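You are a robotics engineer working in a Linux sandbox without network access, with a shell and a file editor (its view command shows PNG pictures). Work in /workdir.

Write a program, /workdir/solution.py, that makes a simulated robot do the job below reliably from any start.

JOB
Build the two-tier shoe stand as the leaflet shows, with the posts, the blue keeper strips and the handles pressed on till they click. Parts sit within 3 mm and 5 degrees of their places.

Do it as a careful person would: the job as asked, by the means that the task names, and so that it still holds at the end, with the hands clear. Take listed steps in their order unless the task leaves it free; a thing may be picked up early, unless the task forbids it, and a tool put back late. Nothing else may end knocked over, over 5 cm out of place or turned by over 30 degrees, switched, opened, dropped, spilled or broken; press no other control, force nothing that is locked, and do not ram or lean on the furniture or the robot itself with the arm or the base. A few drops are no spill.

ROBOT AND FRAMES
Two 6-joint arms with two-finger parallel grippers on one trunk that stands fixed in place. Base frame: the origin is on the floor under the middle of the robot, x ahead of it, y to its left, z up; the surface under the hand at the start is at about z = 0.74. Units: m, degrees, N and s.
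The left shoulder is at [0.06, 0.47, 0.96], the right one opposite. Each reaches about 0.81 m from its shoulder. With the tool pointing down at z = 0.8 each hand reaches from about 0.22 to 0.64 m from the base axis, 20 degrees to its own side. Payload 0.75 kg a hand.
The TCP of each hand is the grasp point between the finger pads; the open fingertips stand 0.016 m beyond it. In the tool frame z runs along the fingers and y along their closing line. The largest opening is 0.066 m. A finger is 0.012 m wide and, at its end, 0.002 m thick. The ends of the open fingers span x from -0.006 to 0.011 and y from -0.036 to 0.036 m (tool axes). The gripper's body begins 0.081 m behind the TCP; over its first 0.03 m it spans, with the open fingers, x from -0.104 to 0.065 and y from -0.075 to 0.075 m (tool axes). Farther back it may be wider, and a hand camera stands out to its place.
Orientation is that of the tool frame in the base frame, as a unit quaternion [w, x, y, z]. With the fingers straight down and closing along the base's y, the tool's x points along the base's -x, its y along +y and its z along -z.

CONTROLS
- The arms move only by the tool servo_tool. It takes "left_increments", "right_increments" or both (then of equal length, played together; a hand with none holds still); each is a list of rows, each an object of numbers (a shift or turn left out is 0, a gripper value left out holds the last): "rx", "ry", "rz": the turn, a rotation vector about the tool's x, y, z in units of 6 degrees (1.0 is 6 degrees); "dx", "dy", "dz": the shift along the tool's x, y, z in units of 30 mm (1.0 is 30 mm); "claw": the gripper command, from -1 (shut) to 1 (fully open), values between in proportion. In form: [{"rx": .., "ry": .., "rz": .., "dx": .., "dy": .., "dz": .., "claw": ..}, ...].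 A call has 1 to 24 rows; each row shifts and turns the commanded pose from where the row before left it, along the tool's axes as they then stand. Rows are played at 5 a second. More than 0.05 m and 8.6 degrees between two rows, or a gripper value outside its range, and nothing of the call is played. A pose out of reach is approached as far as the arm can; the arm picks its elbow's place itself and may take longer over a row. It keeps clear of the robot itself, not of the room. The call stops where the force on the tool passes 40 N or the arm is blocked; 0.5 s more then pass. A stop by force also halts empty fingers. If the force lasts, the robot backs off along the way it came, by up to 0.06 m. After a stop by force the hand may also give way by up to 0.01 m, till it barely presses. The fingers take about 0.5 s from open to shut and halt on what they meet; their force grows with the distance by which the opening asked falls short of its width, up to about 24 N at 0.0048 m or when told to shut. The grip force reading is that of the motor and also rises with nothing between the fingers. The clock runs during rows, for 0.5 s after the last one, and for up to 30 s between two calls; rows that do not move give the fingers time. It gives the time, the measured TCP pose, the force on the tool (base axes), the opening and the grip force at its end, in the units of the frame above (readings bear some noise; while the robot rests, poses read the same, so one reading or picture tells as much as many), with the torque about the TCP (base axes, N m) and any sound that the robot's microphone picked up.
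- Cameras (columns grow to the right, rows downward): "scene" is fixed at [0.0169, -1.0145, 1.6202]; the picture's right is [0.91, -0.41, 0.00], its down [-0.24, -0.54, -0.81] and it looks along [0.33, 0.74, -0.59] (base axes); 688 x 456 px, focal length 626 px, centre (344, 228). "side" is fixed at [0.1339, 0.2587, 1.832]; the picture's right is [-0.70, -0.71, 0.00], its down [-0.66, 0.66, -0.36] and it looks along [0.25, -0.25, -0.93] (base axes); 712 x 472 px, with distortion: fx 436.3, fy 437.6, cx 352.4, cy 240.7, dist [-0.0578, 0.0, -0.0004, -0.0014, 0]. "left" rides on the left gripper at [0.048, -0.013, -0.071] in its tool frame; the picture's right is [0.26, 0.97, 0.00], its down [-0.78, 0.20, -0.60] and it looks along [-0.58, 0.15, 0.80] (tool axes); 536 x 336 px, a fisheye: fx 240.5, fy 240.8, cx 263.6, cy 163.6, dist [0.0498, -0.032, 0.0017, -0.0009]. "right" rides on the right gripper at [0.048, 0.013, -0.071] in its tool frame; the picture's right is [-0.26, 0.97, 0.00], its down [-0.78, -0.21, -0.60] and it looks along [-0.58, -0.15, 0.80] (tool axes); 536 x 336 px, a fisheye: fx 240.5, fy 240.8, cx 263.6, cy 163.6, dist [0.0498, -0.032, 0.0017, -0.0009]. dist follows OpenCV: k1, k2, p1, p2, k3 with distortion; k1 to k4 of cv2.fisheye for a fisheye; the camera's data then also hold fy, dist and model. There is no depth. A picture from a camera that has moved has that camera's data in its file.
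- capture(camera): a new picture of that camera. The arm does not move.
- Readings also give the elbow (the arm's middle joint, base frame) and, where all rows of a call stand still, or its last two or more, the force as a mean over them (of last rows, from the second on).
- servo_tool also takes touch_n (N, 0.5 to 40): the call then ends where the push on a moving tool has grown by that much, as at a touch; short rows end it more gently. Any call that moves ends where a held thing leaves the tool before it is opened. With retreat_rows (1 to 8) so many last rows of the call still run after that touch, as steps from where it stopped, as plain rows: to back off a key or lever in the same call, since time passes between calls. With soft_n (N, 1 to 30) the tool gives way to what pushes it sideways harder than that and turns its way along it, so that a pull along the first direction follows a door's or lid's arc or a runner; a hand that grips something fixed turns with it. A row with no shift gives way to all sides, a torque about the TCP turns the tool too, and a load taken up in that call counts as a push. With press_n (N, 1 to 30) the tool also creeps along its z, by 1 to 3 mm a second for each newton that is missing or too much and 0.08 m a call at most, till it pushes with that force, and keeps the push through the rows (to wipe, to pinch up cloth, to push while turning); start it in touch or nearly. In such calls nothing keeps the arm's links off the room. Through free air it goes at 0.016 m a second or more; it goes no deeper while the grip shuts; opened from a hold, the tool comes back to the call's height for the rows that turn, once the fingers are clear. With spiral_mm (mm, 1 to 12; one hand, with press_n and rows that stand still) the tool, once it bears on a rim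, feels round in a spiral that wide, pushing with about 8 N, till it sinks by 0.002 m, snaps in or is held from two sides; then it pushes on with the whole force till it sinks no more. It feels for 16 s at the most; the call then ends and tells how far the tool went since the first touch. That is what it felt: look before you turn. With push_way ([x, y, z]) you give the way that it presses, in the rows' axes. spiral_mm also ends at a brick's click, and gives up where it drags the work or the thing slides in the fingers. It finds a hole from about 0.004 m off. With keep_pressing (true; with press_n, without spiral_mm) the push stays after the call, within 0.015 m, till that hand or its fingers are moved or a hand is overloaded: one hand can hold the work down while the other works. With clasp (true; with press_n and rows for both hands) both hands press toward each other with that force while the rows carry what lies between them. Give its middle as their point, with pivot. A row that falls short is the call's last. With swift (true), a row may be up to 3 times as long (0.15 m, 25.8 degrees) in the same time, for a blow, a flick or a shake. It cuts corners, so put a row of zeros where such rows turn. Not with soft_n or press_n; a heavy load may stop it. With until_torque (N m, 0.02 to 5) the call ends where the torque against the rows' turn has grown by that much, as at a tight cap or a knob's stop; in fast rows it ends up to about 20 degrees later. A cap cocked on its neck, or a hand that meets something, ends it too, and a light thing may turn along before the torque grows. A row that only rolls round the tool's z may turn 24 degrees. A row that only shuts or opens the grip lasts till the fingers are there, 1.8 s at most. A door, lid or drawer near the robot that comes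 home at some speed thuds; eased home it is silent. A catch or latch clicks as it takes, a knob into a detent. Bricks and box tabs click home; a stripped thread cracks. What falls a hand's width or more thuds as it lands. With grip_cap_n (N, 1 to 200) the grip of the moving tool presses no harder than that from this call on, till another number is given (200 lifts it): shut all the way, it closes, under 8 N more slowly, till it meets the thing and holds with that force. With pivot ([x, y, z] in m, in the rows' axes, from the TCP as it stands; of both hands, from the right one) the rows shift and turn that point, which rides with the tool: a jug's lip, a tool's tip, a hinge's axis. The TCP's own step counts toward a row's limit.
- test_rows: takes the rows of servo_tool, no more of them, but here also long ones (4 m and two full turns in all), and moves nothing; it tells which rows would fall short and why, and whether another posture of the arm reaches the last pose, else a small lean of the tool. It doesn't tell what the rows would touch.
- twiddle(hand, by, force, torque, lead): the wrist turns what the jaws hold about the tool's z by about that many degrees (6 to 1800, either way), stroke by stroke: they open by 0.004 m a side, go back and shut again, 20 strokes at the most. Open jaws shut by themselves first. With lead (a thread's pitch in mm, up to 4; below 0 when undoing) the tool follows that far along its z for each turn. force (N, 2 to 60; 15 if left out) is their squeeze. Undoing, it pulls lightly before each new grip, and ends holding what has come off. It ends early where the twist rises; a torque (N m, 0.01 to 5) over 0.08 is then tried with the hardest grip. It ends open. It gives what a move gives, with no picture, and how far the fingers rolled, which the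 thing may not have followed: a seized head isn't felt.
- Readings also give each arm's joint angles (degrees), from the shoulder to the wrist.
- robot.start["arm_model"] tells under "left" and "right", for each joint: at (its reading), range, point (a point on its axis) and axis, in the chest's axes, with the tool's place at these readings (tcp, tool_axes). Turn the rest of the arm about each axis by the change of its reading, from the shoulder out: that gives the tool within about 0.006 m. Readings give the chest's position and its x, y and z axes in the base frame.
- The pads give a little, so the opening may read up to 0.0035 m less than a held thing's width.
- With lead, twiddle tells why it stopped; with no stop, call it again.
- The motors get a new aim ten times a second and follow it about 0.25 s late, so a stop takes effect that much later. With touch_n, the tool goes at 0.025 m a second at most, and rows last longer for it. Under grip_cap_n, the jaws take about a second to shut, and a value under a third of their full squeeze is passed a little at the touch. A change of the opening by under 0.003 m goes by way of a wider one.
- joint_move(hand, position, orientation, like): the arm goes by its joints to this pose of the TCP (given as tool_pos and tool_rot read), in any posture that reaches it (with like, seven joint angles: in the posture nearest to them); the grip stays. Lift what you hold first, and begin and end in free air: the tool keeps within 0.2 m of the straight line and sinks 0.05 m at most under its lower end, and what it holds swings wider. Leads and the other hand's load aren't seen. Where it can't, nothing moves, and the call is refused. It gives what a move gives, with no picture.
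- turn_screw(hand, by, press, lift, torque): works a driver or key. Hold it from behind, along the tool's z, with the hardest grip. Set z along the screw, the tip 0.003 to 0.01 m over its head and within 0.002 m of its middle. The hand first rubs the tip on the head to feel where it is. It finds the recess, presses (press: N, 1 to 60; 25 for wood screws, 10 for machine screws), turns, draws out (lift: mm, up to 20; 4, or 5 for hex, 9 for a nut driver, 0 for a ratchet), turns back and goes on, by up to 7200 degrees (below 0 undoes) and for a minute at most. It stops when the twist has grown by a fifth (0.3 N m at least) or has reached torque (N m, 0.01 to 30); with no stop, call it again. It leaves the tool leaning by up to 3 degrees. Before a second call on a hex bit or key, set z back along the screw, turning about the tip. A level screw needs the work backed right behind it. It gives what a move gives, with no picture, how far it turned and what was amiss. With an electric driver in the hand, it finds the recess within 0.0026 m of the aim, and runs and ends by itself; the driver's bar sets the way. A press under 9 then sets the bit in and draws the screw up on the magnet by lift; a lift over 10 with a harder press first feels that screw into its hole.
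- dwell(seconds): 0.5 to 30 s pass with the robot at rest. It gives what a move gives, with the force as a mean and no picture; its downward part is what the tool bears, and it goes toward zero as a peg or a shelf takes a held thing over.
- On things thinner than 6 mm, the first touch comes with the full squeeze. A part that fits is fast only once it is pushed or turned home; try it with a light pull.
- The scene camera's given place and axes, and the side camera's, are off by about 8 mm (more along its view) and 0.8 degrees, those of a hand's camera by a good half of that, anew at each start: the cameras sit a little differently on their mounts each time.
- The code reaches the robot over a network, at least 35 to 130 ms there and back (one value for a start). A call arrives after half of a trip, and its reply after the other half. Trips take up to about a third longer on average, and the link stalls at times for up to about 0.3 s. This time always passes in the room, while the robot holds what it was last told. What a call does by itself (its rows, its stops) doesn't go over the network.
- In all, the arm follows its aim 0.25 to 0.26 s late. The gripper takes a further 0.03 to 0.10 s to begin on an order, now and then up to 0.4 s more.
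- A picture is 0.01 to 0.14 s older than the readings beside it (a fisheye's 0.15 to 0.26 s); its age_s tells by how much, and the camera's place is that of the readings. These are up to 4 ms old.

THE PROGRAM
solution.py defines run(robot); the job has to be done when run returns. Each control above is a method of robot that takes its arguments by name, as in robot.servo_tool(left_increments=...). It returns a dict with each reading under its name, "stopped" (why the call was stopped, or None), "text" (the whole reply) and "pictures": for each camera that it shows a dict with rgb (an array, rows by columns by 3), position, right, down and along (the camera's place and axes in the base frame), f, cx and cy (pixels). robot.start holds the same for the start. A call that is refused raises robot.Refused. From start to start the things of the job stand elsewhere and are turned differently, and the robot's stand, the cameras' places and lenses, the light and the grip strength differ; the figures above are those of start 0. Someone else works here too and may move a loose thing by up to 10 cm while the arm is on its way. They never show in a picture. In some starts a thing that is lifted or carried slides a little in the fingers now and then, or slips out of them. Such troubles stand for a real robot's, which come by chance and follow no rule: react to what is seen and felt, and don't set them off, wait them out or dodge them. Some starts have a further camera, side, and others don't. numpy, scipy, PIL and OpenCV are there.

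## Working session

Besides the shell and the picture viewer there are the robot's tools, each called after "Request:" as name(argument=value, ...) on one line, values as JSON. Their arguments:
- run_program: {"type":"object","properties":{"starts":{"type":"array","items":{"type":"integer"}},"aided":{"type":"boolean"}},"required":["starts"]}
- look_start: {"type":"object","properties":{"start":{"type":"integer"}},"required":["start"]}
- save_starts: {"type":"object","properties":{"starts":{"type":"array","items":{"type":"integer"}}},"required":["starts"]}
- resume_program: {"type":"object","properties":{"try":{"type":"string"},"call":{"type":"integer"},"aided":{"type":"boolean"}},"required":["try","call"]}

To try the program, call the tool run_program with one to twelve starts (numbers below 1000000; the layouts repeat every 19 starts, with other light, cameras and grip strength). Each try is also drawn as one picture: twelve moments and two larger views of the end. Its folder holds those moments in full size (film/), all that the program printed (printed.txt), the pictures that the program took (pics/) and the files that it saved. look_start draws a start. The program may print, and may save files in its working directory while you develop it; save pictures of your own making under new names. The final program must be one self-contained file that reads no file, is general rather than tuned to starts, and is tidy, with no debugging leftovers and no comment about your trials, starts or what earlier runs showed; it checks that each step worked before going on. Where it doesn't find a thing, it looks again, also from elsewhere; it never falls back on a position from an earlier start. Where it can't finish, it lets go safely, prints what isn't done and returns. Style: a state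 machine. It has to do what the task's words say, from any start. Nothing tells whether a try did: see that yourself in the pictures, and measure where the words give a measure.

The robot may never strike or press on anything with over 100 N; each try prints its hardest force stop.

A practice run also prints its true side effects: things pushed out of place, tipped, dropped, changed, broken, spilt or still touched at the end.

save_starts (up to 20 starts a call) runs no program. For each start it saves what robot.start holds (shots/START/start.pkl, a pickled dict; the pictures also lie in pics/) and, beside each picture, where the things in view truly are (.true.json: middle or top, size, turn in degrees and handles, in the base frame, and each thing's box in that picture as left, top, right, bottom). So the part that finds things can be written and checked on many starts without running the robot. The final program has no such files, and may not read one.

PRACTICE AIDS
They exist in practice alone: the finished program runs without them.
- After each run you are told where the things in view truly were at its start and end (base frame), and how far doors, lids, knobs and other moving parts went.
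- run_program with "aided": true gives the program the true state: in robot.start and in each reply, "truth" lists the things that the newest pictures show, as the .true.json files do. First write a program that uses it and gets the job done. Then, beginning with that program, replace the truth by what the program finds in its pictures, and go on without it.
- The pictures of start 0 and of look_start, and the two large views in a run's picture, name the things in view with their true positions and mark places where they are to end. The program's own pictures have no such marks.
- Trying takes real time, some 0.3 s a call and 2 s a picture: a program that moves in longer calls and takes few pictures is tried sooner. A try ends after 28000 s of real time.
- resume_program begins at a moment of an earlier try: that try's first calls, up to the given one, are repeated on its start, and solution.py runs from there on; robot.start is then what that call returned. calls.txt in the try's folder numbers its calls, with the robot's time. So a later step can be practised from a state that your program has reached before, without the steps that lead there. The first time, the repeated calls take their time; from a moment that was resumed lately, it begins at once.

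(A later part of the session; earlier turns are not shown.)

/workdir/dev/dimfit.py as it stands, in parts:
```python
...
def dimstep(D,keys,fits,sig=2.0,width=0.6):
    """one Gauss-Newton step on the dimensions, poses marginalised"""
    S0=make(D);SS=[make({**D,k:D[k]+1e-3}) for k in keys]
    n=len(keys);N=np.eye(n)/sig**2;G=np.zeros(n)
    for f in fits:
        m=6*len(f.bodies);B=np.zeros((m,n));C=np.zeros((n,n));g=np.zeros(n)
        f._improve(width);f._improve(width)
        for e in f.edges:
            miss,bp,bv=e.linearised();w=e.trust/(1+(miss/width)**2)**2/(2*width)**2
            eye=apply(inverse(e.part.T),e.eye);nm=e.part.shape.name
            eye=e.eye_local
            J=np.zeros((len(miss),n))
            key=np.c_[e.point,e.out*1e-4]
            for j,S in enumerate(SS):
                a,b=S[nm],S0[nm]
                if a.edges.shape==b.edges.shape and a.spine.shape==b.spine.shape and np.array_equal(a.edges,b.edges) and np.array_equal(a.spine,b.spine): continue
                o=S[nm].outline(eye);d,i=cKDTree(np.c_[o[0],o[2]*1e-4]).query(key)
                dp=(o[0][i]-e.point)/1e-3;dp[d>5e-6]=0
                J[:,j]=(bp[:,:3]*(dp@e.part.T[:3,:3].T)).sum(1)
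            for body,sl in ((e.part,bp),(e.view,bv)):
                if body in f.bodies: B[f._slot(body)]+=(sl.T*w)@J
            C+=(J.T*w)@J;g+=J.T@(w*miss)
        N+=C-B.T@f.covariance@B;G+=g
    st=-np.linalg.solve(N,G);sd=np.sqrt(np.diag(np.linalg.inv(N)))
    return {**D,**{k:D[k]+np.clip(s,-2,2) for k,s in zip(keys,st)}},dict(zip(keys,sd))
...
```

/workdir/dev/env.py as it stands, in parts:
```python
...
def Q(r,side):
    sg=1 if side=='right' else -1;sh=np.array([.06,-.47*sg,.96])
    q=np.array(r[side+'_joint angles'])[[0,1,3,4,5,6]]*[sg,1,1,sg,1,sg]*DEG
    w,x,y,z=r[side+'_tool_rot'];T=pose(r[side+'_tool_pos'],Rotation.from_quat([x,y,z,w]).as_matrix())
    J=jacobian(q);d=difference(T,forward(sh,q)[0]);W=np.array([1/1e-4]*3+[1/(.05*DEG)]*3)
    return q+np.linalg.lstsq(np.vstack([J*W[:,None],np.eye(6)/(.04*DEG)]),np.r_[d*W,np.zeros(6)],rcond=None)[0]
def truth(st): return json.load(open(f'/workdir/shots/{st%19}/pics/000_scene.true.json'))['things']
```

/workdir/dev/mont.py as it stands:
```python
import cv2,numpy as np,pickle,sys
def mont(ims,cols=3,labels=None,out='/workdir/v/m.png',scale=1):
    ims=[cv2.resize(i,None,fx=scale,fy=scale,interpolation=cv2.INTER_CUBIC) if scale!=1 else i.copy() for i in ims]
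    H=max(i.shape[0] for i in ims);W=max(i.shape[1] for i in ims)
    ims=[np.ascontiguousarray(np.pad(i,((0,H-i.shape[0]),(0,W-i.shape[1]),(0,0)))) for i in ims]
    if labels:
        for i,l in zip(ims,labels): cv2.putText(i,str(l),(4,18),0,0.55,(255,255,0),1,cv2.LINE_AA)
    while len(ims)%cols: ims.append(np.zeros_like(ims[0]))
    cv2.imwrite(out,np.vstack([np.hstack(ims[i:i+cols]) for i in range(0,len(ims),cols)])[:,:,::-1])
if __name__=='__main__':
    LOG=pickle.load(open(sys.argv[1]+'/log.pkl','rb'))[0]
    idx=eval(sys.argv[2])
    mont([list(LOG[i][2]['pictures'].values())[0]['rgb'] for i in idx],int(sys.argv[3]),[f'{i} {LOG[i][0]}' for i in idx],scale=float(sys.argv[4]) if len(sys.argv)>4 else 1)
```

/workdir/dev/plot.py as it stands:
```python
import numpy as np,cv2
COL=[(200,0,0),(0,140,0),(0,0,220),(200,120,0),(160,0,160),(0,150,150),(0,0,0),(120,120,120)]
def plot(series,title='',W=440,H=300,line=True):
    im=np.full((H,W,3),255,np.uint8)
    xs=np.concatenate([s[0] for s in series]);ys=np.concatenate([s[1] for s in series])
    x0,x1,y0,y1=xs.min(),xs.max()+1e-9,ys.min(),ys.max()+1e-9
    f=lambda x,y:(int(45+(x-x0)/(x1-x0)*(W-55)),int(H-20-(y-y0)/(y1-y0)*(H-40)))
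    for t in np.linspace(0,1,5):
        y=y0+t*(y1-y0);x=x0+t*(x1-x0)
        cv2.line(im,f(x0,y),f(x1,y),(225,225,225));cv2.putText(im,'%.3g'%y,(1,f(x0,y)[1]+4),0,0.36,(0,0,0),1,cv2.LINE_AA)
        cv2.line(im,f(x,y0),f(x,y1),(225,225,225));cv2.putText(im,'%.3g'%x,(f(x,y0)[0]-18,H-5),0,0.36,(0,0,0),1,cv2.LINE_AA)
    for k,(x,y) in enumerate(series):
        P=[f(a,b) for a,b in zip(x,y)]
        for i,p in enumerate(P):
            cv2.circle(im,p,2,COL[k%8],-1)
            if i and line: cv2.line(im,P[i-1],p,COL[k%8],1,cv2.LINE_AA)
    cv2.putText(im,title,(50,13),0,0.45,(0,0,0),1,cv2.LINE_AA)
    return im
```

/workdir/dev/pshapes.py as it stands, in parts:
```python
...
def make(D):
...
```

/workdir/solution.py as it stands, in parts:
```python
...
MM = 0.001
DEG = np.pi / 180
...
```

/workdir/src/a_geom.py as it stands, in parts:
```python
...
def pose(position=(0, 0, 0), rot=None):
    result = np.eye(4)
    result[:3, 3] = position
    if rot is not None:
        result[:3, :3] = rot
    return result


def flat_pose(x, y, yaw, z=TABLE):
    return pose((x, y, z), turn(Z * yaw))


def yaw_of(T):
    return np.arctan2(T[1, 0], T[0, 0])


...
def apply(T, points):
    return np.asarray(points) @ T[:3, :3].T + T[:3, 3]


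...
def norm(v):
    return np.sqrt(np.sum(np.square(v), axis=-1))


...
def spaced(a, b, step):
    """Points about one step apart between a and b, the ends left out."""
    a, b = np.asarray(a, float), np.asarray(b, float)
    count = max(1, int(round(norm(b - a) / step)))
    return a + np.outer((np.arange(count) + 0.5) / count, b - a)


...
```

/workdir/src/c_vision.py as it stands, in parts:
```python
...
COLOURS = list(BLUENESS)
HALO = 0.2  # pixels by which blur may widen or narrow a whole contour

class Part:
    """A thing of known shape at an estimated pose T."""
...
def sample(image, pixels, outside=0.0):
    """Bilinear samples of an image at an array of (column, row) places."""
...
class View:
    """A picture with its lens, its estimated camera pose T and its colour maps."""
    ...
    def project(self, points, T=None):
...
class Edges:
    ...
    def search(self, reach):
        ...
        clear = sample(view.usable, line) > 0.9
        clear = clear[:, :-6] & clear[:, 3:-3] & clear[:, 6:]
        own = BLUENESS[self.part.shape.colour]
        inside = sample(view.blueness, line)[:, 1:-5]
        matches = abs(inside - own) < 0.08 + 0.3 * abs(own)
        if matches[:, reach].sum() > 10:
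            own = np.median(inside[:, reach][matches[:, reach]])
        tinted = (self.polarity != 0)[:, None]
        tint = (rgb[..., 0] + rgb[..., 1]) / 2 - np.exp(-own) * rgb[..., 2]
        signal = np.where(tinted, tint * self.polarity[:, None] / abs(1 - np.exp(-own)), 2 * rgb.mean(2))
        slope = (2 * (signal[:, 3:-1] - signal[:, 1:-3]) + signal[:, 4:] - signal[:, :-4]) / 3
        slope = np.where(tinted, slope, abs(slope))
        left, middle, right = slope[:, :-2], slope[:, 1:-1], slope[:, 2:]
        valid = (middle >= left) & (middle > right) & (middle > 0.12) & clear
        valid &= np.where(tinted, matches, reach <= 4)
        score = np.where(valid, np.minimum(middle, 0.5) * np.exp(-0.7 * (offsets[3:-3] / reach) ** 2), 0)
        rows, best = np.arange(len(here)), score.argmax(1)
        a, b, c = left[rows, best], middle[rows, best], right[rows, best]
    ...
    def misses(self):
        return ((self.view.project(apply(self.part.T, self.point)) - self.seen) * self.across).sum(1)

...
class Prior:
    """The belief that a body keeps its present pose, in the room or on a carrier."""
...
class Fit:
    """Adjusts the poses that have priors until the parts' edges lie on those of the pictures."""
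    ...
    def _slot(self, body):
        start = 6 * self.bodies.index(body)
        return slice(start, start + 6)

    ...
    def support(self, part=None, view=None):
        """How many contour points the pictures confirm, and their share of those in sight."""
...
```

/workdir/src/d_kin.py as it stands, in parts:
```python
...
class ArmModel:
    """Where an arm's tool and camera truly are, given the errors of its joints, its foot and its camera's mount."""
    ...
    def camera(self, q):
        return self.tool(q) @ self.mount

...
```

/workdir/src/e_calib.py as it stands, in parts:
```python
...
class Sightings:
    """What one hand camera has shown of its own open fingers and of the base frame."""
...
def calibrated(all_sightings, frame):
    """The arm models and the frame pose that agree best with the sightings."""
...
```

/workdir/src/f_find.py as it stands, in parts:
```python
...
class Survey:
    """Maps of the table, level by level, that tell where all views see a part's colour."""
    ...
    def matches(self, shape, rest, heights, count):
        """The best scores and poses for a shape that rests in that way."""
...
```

View /workdir/v/m.png

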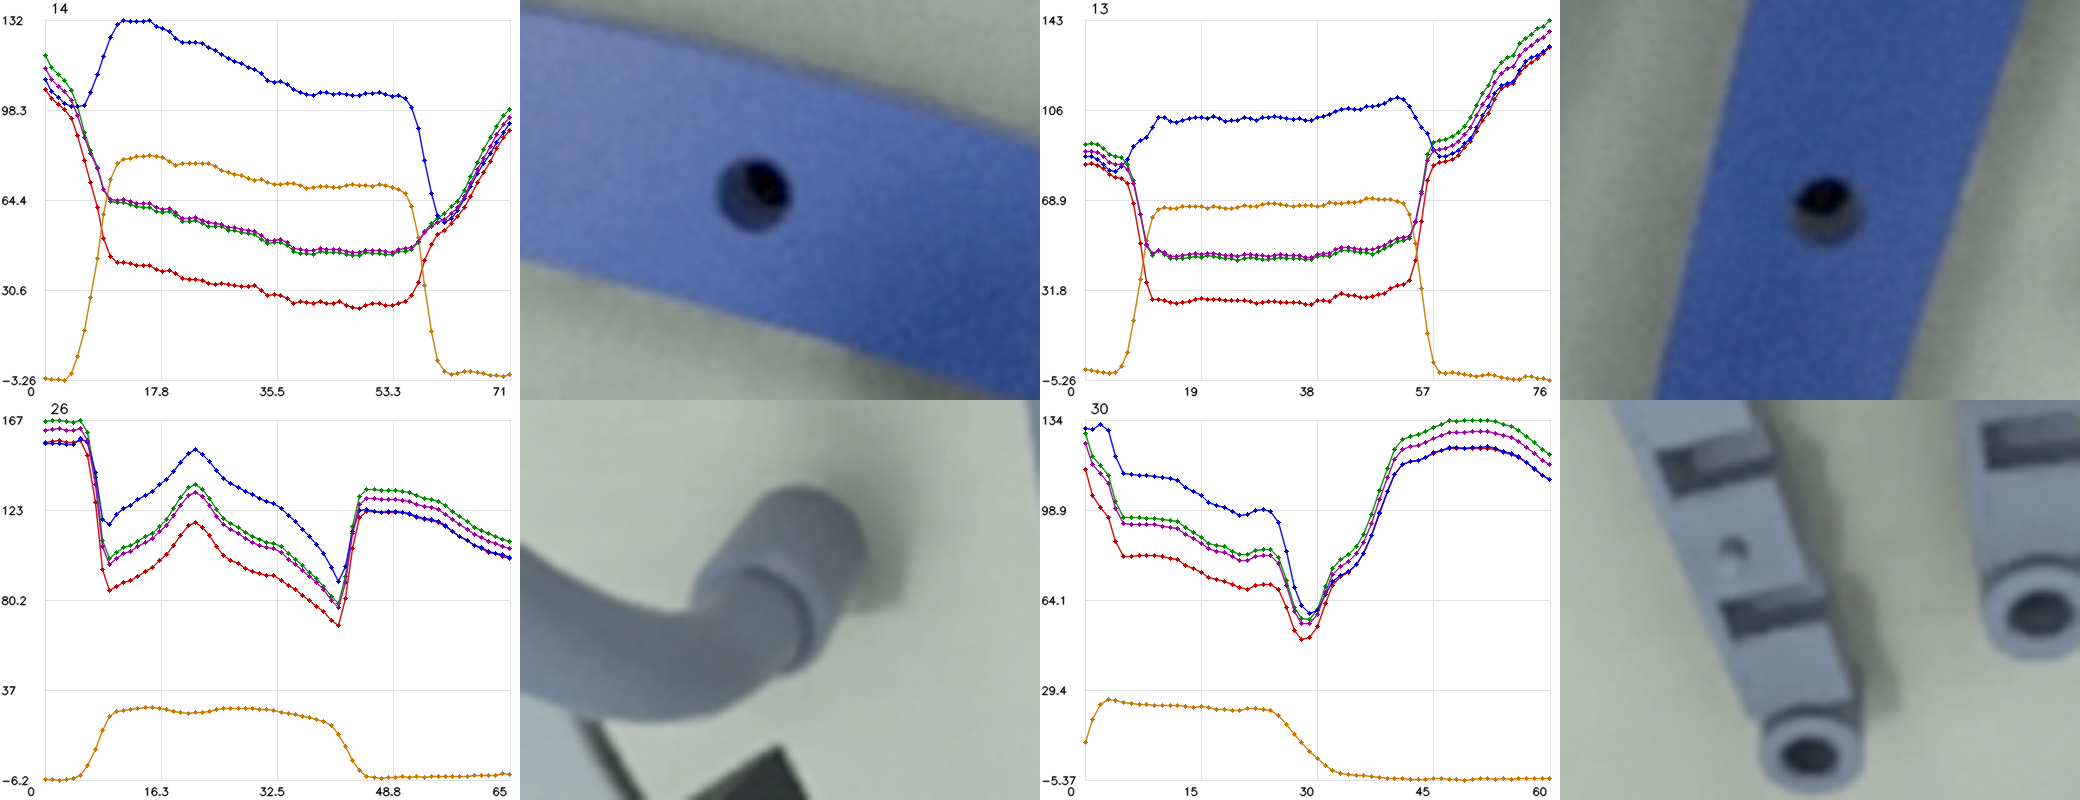

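```bash
cd /workdir; cat > /tmp/a0.py <<'E'
exec(open('dev/env.py').read())
S=make(D);res=pickle.load(open('/tmp/res.pkl','rb'))
for st in (0,1):
    LOG=pickle.load(open(f'runs/004_start{st}/log.pkl','rb'))[0][-20:]
    L3=pickle.load(open(f'runs/003_start0/log.pkl','rb'))[0] if st==0 else []
    LOG=LOG+[l for i,l in enumerate(L3) if 3<=i<=21 or 24<=i<=26]
    tr=[t for t in truth(st) if 'frame' in t['name']][0]
    F=Part(S['frame'],flat_pose(*tr['centre'][:2],(tr['yaw']+90)*DEG));VV=[]
    old=pickle.load(open('dev/models005.pkl','rb'));ms=[ArmModel(*old[10,side][:2]) for side in ('left','right')]
    for side in ('left','right'):
        V=[]
        for tag,sd,rep,rd in LOG:
            if sd==side: v=View(rep['pictures'][side]);v.joints=Q(rd,side);v.pic=rep['pictures'][side];V.append(v)
        VV.append(V)
    for it in range(2):
        AS=[]
        for m,V in zip(ms,VV):
            s=Sightings(m,V)
            for v in V:
                v.T=m.camera(v.joints);f=Fit([(v,F)],[Prior(v,[.01]*3+[.05]*3)],[],(24,16,12,8,4,3,2,2)[it*3:]);n,fr=f.support()
                if n>200 and fr>.65: s.add(v,f.evidence)
            AS.append(s);print(len(s.joints),len(V))
        ms,F.T=calibrated(AS,F.T)
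    for m,V in zip(ms,VV):
        for v in V: v.T=m.camera(v.joints)
    V=VV[0]+VV[1];sv=Survey(V,[F]);found={}
    for nm,rest,hs,n in (('strip',pose(),[4],5),('bar',pose(),[8],3),('handle',pose(),[12,50,75,90],3),('post',pose(Z*.006),[50,100,160],5),('rod',pose(Z*.017),[17],9)):
        t=time.time();M=sv.matches(S[nm],rest,np.array(hs)*MM,n);found[nm]=M
        print(nm,'%.1fs'%(time.time()-t),[(round(float(s),2),)+tuple(np.round(T[:2,3]*1e3).astype(int).tolist())+(round(yaw_of(T)/DEG),) for s,T in M])
    res[st]=([(v.pic,v.T) for v in V],F.T,found)
for st in res:
    bars=[t for t in truth(st) if 'bar' in t['name']];fd=res[st][2]
    fd['bar']=[(1,flat_pose(*T[:2,3],(min(bars,key=lambda b:norm(b['centre'][:2]-T[:2,3]))['yaw']-90)*DEG)) for s,T in fd['bar'][:2]]
pickle.dump(res,open('dev/res.pkl','wb'))
E
timeout 550 python3 /tmp/a0.py
python3 - <<'E'
s=open('/workdir/dev/dimfit.py').read()
s=s.replace("""            for body,sl in ((e.part,bp),(e.view,bv)):
                if body in f.bodies: B[f._slot(body)]+=(sl.T*w)@J
            C+=(J.T*w)@J;g+=J.T@(w*miss)""","""            h=w*(e.polarity!=0);WJ=J*w[:,None]-np.outer(h,h@J)/(h.sum()+HALO**-2)
            for body,sl in ((e.part,bp),(e.view,bv)):
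                if body in f.bodies: B[f._slot(body)]+=sl.T@WJ
            C+=J.T@WJ;g+=WJ.T@miss""")
open('/workdir/dev/dimfit.py','w').write(s)
s=open('/workdir/src/c_vision.py').read()
s=s.replace('''        tint = (rgb[..., 0] + rgb[..., 1]) / 2 - np.exp(-own) * rgb[..., 2]
        signal = np.where(tinted, tint * self.polarity[:, None] / abs(1 - np.exp(-own)), 2 * rgb.mean(2))''','''        tint = (rgb[..., 0] + rgb[..., 1]) / 2 - np.exp(-own * NEUTRAL) * rgb[..., 2]
        if NEUTRAL < -1: tint = -np.log((2 * rgb[..., 2] + 0.04) / (rgb[..., 0] + rgb[..., 1] + 0.04)) * abs(1 - np.exp(-own)) / abs(own)
        signal = np.where(tinted, tint * self.polarity[:, None] / abs(1 - np.exp(-own)), 2 * rgb.mean(2))''').replace('HALO = 0.2','NEUTRAL = 1\nHALO = 0.2')
open('/workdir/src/c_vision.py','w').write(s)
E
cat > /tmp/b.py <<'E'
exec(open('dev/env.py').read());exec(open('dev/dimfit.py').read())
cv2.setNumThreads(1)
NEUTRAL=float(sys.argv[1])
D.update(st_l=68,st_w=12,st_h=12,post_r=8.7,post_b=140,h_r=7.7,h_sock=27,h_z0=29,h_b=62,h_sr=11.5)
res=pickle.load(open('dev/res.pkl','rb'));S=make(D);sets=[]
for st,(VV,FT,found) in res.items():
    V=[]
    for p,T in VV: v=View(p);v.T=T;V.append(v)
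    P=[Part(S['frame'],FT)]+[Part(S[k],T) for k,n in (('strip',4),('bar',2),('handle',2),('post',4)) for s,T in found[k][:n]]
    pairs=[]
    for p in P:
        c=apply(p.T,p.shape.hull);sc=[(sample(v.usable,v.project(c))/norm(c-v.T[:3,3])**2).mean() for v in V]
        pairs+=[(V[i],p) for i in np.argsort(sc)[::-1][:6]]
    used=list(dict.fromkeys(v for v,p in pairs));pairs=list(dict.fromkeys(pairs+[(v,P[0]) for v in used]))
    pri=[Prior(v,[.0007]*3+[.12*DEG]*3) for v in used]+[Prior(p,[.005,.005,1e-5,*[.02 if p.shape.name=='post' else 1e-4]*2,.05]) for p in P]
    sets.append((pairs,pri,P));Fit(pairs,pri,P,(6,4))
keys='st_l st_w st_h st_hx st_hole post_r sp_r post_b post_h h_r h_sock h_sr h_z0 h_b h_a ring_r ring_h bar_h bar_w bar_lo fring_h rail_w rail_hi rail_lo lift fbar_lo fring_lo'.split()
for it in range(4):
    S=make(D);fits=[]
    for pairs,pri,P in sets:
        for p in P: p.shape=S[p.shape.name]
        fits.append(Fit(pairs,pri,P,(3 if it<1 else 2,)))
    D,sd=dimstep(D,keys,fits,width=1.5 if it<2 else .6)
print('NEUTRAL',NEUTRAL,' '.join(f'{k}={D[k]:.1f}' for k in keys))
for nm in ('frame','strip','bar','handle','post'):
    m=np.concatenate([np.where(e.found,e.misses(),9)[e.expected] for f in fits for e in f.edges if e.part.shape.name==nm])
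    print('   ',nm,'found %.2f <1 %.2f <.5 %.2f <.25 %.2f bias %.2f'%((m<9).mean(),(abs(m)<1).mean(),(abs(m)<.5).mean(),(abs(m)<.25).mean(),np.median(m[m<9])),end=';')
print()
E
export OMP_NUM_THREADS=1 OPENBLAS_NUM_THREADS=1; (timeout 400 python3 /tmp/b.py 1; timeout 400 python3 /tmp/b.py 0) & (timeout 400 python3 /tmp/b.py 0.5;timeout 400 python3 /tmp/b.py -2); wait
```

```text
18 27
11 15
19 27
11 15
strip 0.4s [(0.69, 304, 132, -95), (0.58, 360, 128, 92), (0.57, 384, -44, 97), (0.56, 288, -40, -90), (0.39, 296, 56, -95)]
bar 0.6s [(0.57, 516, -176, -4), (0.55, 544, -244, 0), (0.46, 524, 200, 4)]
handle 2.4s [(0.4, 616, -308, 173), (0.38, 532, -388, 7)]
post 0.5s [(0.31, 332, -160, 61), (0.24, 328, -216, 61), (0.22, 184, -164, 0), (0.19, 532, -300, 0), (0.18, 320, -328, 0)]
rod 1.1s [(0.68, 484, 300, 2), (0.67, 484, 332, 2), (0.62, 484, 268, 2), (0.6, 480, 456, 2), (0.6, 480, 424, 2), (0.6, 484, 364, 2), (0.59, 484, 396, 2), (0.56, 480, 488, 2), (0.55, 548, 304, 2)]
10 10
9 10
10 10
9 10
strip 0.3s [(0.5, 284, 116, 81), (0.45, 344, 168, -95), (0.39, 368, -20, 97), (0.37, 288, -56, 97), (0.25, 280, 24, -85)]
bar 0.5s [(0.34, 556, -180, -166), (0.3, 512, -252, -173), (0.26, 536, -92, 4)]
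handle 2.0s [(0.29, 516, -372, 0), (0.28, 532, -324, 0)]
post 0.3s [(0.23, 312, -208, -116), (0.23, 168, -144, 0), (0.2, 448, -328, 0), (0.18, 324, -260, -24), (0.16, 352, -368, 0)]
rod 0.7s [(0.48, 468, 312, -179), (0.46, 468, 344, -179), (0.44, 912, -544, 89), (0.41, 468, 280, -179), (0.41, 464, 468, -179), (0.39, 464, 436, -179), (0.39, 532, 284, -179), (0.38, 540, 316, 2), (0.37, 464, 372, 2)]
NEUTRAL 1.0 st_l=68.9 st_w=11.9 st_h=12.6 st_hx=36.0 st_hole=3.1 post_r=8.6 sp_r=5.8 post_b=139.0 post_h=183.2 h_r=7.7 h_sock=27.0 h_sr=11.5 h_z0=29.5 h_b=62.4 h_a=89.7 ring_r=11.8 ring_h=26.0 bar_h=20.7 bar_w=12.1 bar_lo=1.7 fring_h=36.2 rail_w=5.9 rail_hi=22.1 rail_lo=11.7 lift=10.3 fbar_lo=10.8 fring_lo=4.3
    frame found 0.94 <1 0.92 <.5 0.85 <.25 0.72 bias 0.01;    strip found 0.36 <1 0.36 <.5 0.35 <.25 0.33 bias 0.00;    bar found 0.91 <1 0.89 <.5 0.83 <.25 0.67 bias 0.01;    handle found 0.91 <1 0.90 <.5 0.85 <.25 0.73 bias 0.06;    post found 0.41 <1 0.39 <.5 0.36 <.25 0.30 bias 0.03;
NEUTRAL 0.5 st_l=68.9 st_w=11.9 st_h=12.6 st_hx=36.0 st_hole=3.1 post_r=8.6 sp_r=5.8 post_b=139.0 post_h=183.1 h_r=7.6 h_sock=27.2 h_sr=11.4 h_z0=29.5 h_b=62.3 h_a=89.8 ring_r=11.8 ring_h=26.4 bar_h=20.7 bar_w=12.1 bar_lo=2.8 fring_h=36.6 rail_w=5.8 rail_hi=22.2 rail_lo=12.2 lift=10.4 fbar_lo=10.9 fring_lo=5.7
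    frame found 0.96 <1 0.94 <.5 0.88 <.25 0.72 bias 0.02;    strip found 0.41 <1 0.40 <.5 0.37 <.25 0.32 bias 0.02;    bar found 0.92 <1 0.90 <.5 0.80 <.25 0.62 bias 0.04;    handle found 0.93 <1 0.92 <.5 0.86 <.25 0.71 bias 0.07;    post found 0.42 <1 0.39 <.5 0.36 <.25 0.29 bias 0.04;
NEUTRAL -2.0 st_l=68.7 st_w=11.6 st_h=12.3 st_hx=36.0 st_hole=3.1 post_r=8.0 sp_r=5.4 post_b=139.3 post_h=183.1 h_r=7.3 h_sock=27.0 h_sr=10.6 h_z0=29.7 h_b=62.2 h_a=89.6 ring_r=11.4 ring_h=25.2 bar_h=20.6 bar_w=12.0 bar_lo=3.1 fring_h=35.6 rail_w=5.8 rail_hi=21.7 rail_lo=12.1 lift=10.1 fbar_lo=10.7 fring_lo=6.1
    frame found 0.97 <1 0.93 <.5 0.81 <.25 0.62 bias 0.06;    strip found 0.49 <1 0.49 <.5 0.41 <.25 0.33 bias 0.07;    bar found 0.96 <1 0.90 <.5 0.71 <.25 0.49 bias 0.10;    handle found 0.98 <1 0.95 <.5 0.77 <.25 0.53 bias 0.12;    post found 0.46 <1 0.42 <.5 0.35 <.25 0.25 bias 0.08;
NEUTRAL 0.0 st_l=68.8 st_w=11.8 st_h=12.7 st_hx=36.0 st_hole=3.1 post_r=8.5 sp_r=5.7 post_b=139.6 post_h=183.1 h_r=7.4 h_sock=27.6 h_sr=11.3 h_z0=30.0 h_b=62.2 h_a=89.8 ring_r=11.8 ring_h=27.0 bar_h=20.8 bar_w=12.1 bar_lo=6.0 fring_h=37.2 rail_w=5.7 rail_hi=22.4 rail_lo=13.5 lift=10.6 fbar_lo=11.3 fring_lo=10.0
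    frame found 0.97 <1 0.93 <.5 0.81 <.25 0.62 bias 0.04;    strip found 0.48 <1 0.41 <.5 0.35 <.25 0.30 bias 0.03;    bar found 0.91 <1 0.78 <.5 0.64 <.25 0.50 bias 0.06;    handle found 0.94 <1 0.88 <.5 0.76 <.25 0.56 bias 0.11;    post found 0.40 <1 0.37 <.5 0.31 <.25 0.21 bias 0.08;
```

```bash
cd /workdir; cat >> dev/pshapes.py <<'E'
D.update(st_l=69,st_w=12,st_h=12.6,st_hole=3.1,post_r=8.7,sp_r=5.9,post_b=139,post_h=183.2,h_r=7.7,h_sock=27,h_z0=29.5,h_b=62.4,h_sr=11.6,ring_r=11.8,ring_h=26,bar_h=20.7,bar_lo=1.2,fring_h=36.2,rail_w=5.9,rail_hi=22,rail_lo=12,lift=10.3,fbar_lo=11,fring_lo=5)
E
cat > /tmp/c.py <<'E'
exec(open('dev/env.py').read())
res=pickle.load(open('dev/res.pkl','rb'));S=make(D);ims=[]
for st,(VV,FT,found) in res.items():
    V=[]
    for p,T in VV: v=View(p);v.T=T;V.append(v)
    def col(pts,V):
        o=[]
        for v in V:
            px=v.project(pts);k=sample(v.usable,px)>.9
            o.append(np.c_[sample(v.blueness,px),sample(v.redness,px),sample(v.light,px)][k])
        o=np.vstack(o);return np.round(np.percentile(o,[15,50,85],axis=0).T,2).tolist()
    print(st,'table',np.round(np.percentile([v.table_colour for v in V[:10]],[10,90],axis=0)).tolist(),np.round(np.percentile([v.table_colour for v in V[-10:]],[10,90],axis=0)).tolist())
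    print('  strip',col(np.vstack([apply(T,spaced((-.025,0,.01),(.025,0,.01),.005)) for s,T in found['strip'][:4]]),V))
    print('  bar',col(np.vstack([apply(T,spaced((-.08,0,.012),(.08,0,.012),.005)) for s,T in found['bar'][:2]]),V[-10:]))
    print('  post',col(np.vstack([apply(T,spaced((0,0,.04),(0,0,.13),.005)) for s,T in found['post'][:1]]),V[-10:]))
    print('  rod',col(np.vstack([apply(T,spaced((-.13,0,0),(.13,0,0),.005)) for s,T in found['rod'][:2]]),V[:10]))
    for v in (V[3],V[-7]):
        ims+=[np.clip(v.rgb*190,0,255).astype(np.uint8),cv2.applyColorMap(np.clip((v.blueness+.3)*200,0,255).astype(np.uint8),cv2.COLORMAP_TURBO)[...,::-1]]
mont(ims,4,scale=.85)
E
python3 /tmp/c.py
```

```text
10 table [[130.0, 148.0, 140.0], [143.0, 163.0, 154.0]] [[129.0, 141.0, 132.0], [143.0, 156.0, 145.0]]
  strip [[0.72, 0.86, 0.98], [-0.37, -0.28, -0.21], [0.59, 0.65, 0.74]]
  bar [[0.18, 0.27, 0.3], [-0.13, -0.1, -0.07], [0.48, 0.65, 0.74]]
  post [[0.18, 0.23, 0.27], [-0.08, -0.06, -0.04], [0.47, 0.5, 0.61]]
  rod [[0.13, 0.16, 0.18], [-0.15, -0.13, -0.09], [0.82, 0.94, 1.09]]
13 table [[161.0, 170.0, 163.0], [174.0, 181.0, 174.0]] [[155.0, 170.0, 164.0], [172.0, 188.0, 181.0]]
  strip [[0.59, 0.76, 0.87], [-0.33, -0.26, -0.18], [0.64, 0.7, 0.78]]
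  bar [[0.22, 0.25, 0.28], [-0.13, -0.11, -0.09], [0.46, 0.72, 0.82]]
  post [[0.21, 0.24, 0.26], [-0.11, -0.1, -0.08], [0.49, 0.5, 0.52]]
  rod [[0.1, 0.13, 0.16], [-0.15, -0.12, -0.07], [0.84, 0.96, 1.13]]
0 table [[130.0, 142.0, 131.0], [140.0, 152.0, 141.0]] [[131.0, 141.0, 131.0], [148.0, 159.0, 149.0]]
  strip [[0.7, 0.85, 0.95], [-0.33, -0.26, -0.19], [0.6, 0.68, 0.78]]
  bar [[0.24, 0.27, 0.3], [-0.11, -0.09, -0.08], [0.48, 0.66, 0.8]]
  post [[0.2, 0.22, 0.24], [-0.08, -0.05, -0.02], [0.39, 0.47, 0.49]]
  rod [[0.13, 0.15, 0.17], [-0.13, -0.11, -0.08], [0.88, 1.0, 1.18]]
1 table [[162.0, 182.0, 182.0], [182.0, 206.0, 204.0]] [[160.0, 169.0, 159.0], [178.0, 187.0, 177.0]]
  strip [[0.62, 0.75, 0.85], [-0.32, -0.26, -0.2], [0.64, 0.69, 0.76]]
  bar [[0.22, 0.26, 0.28], [-0.13, -0.11, -0.1], [0.52, 0.71, 0.82]]
  post [[0.19, 0.22, 0.25], [-0.1, -0.08, -0.05], [0.47, 0.5, 0.57]]
  rod [[0.09, 0.12, 0.14], [-0.13, -0.1, -0.06], [0.9, 1.02, 1.13]]
```

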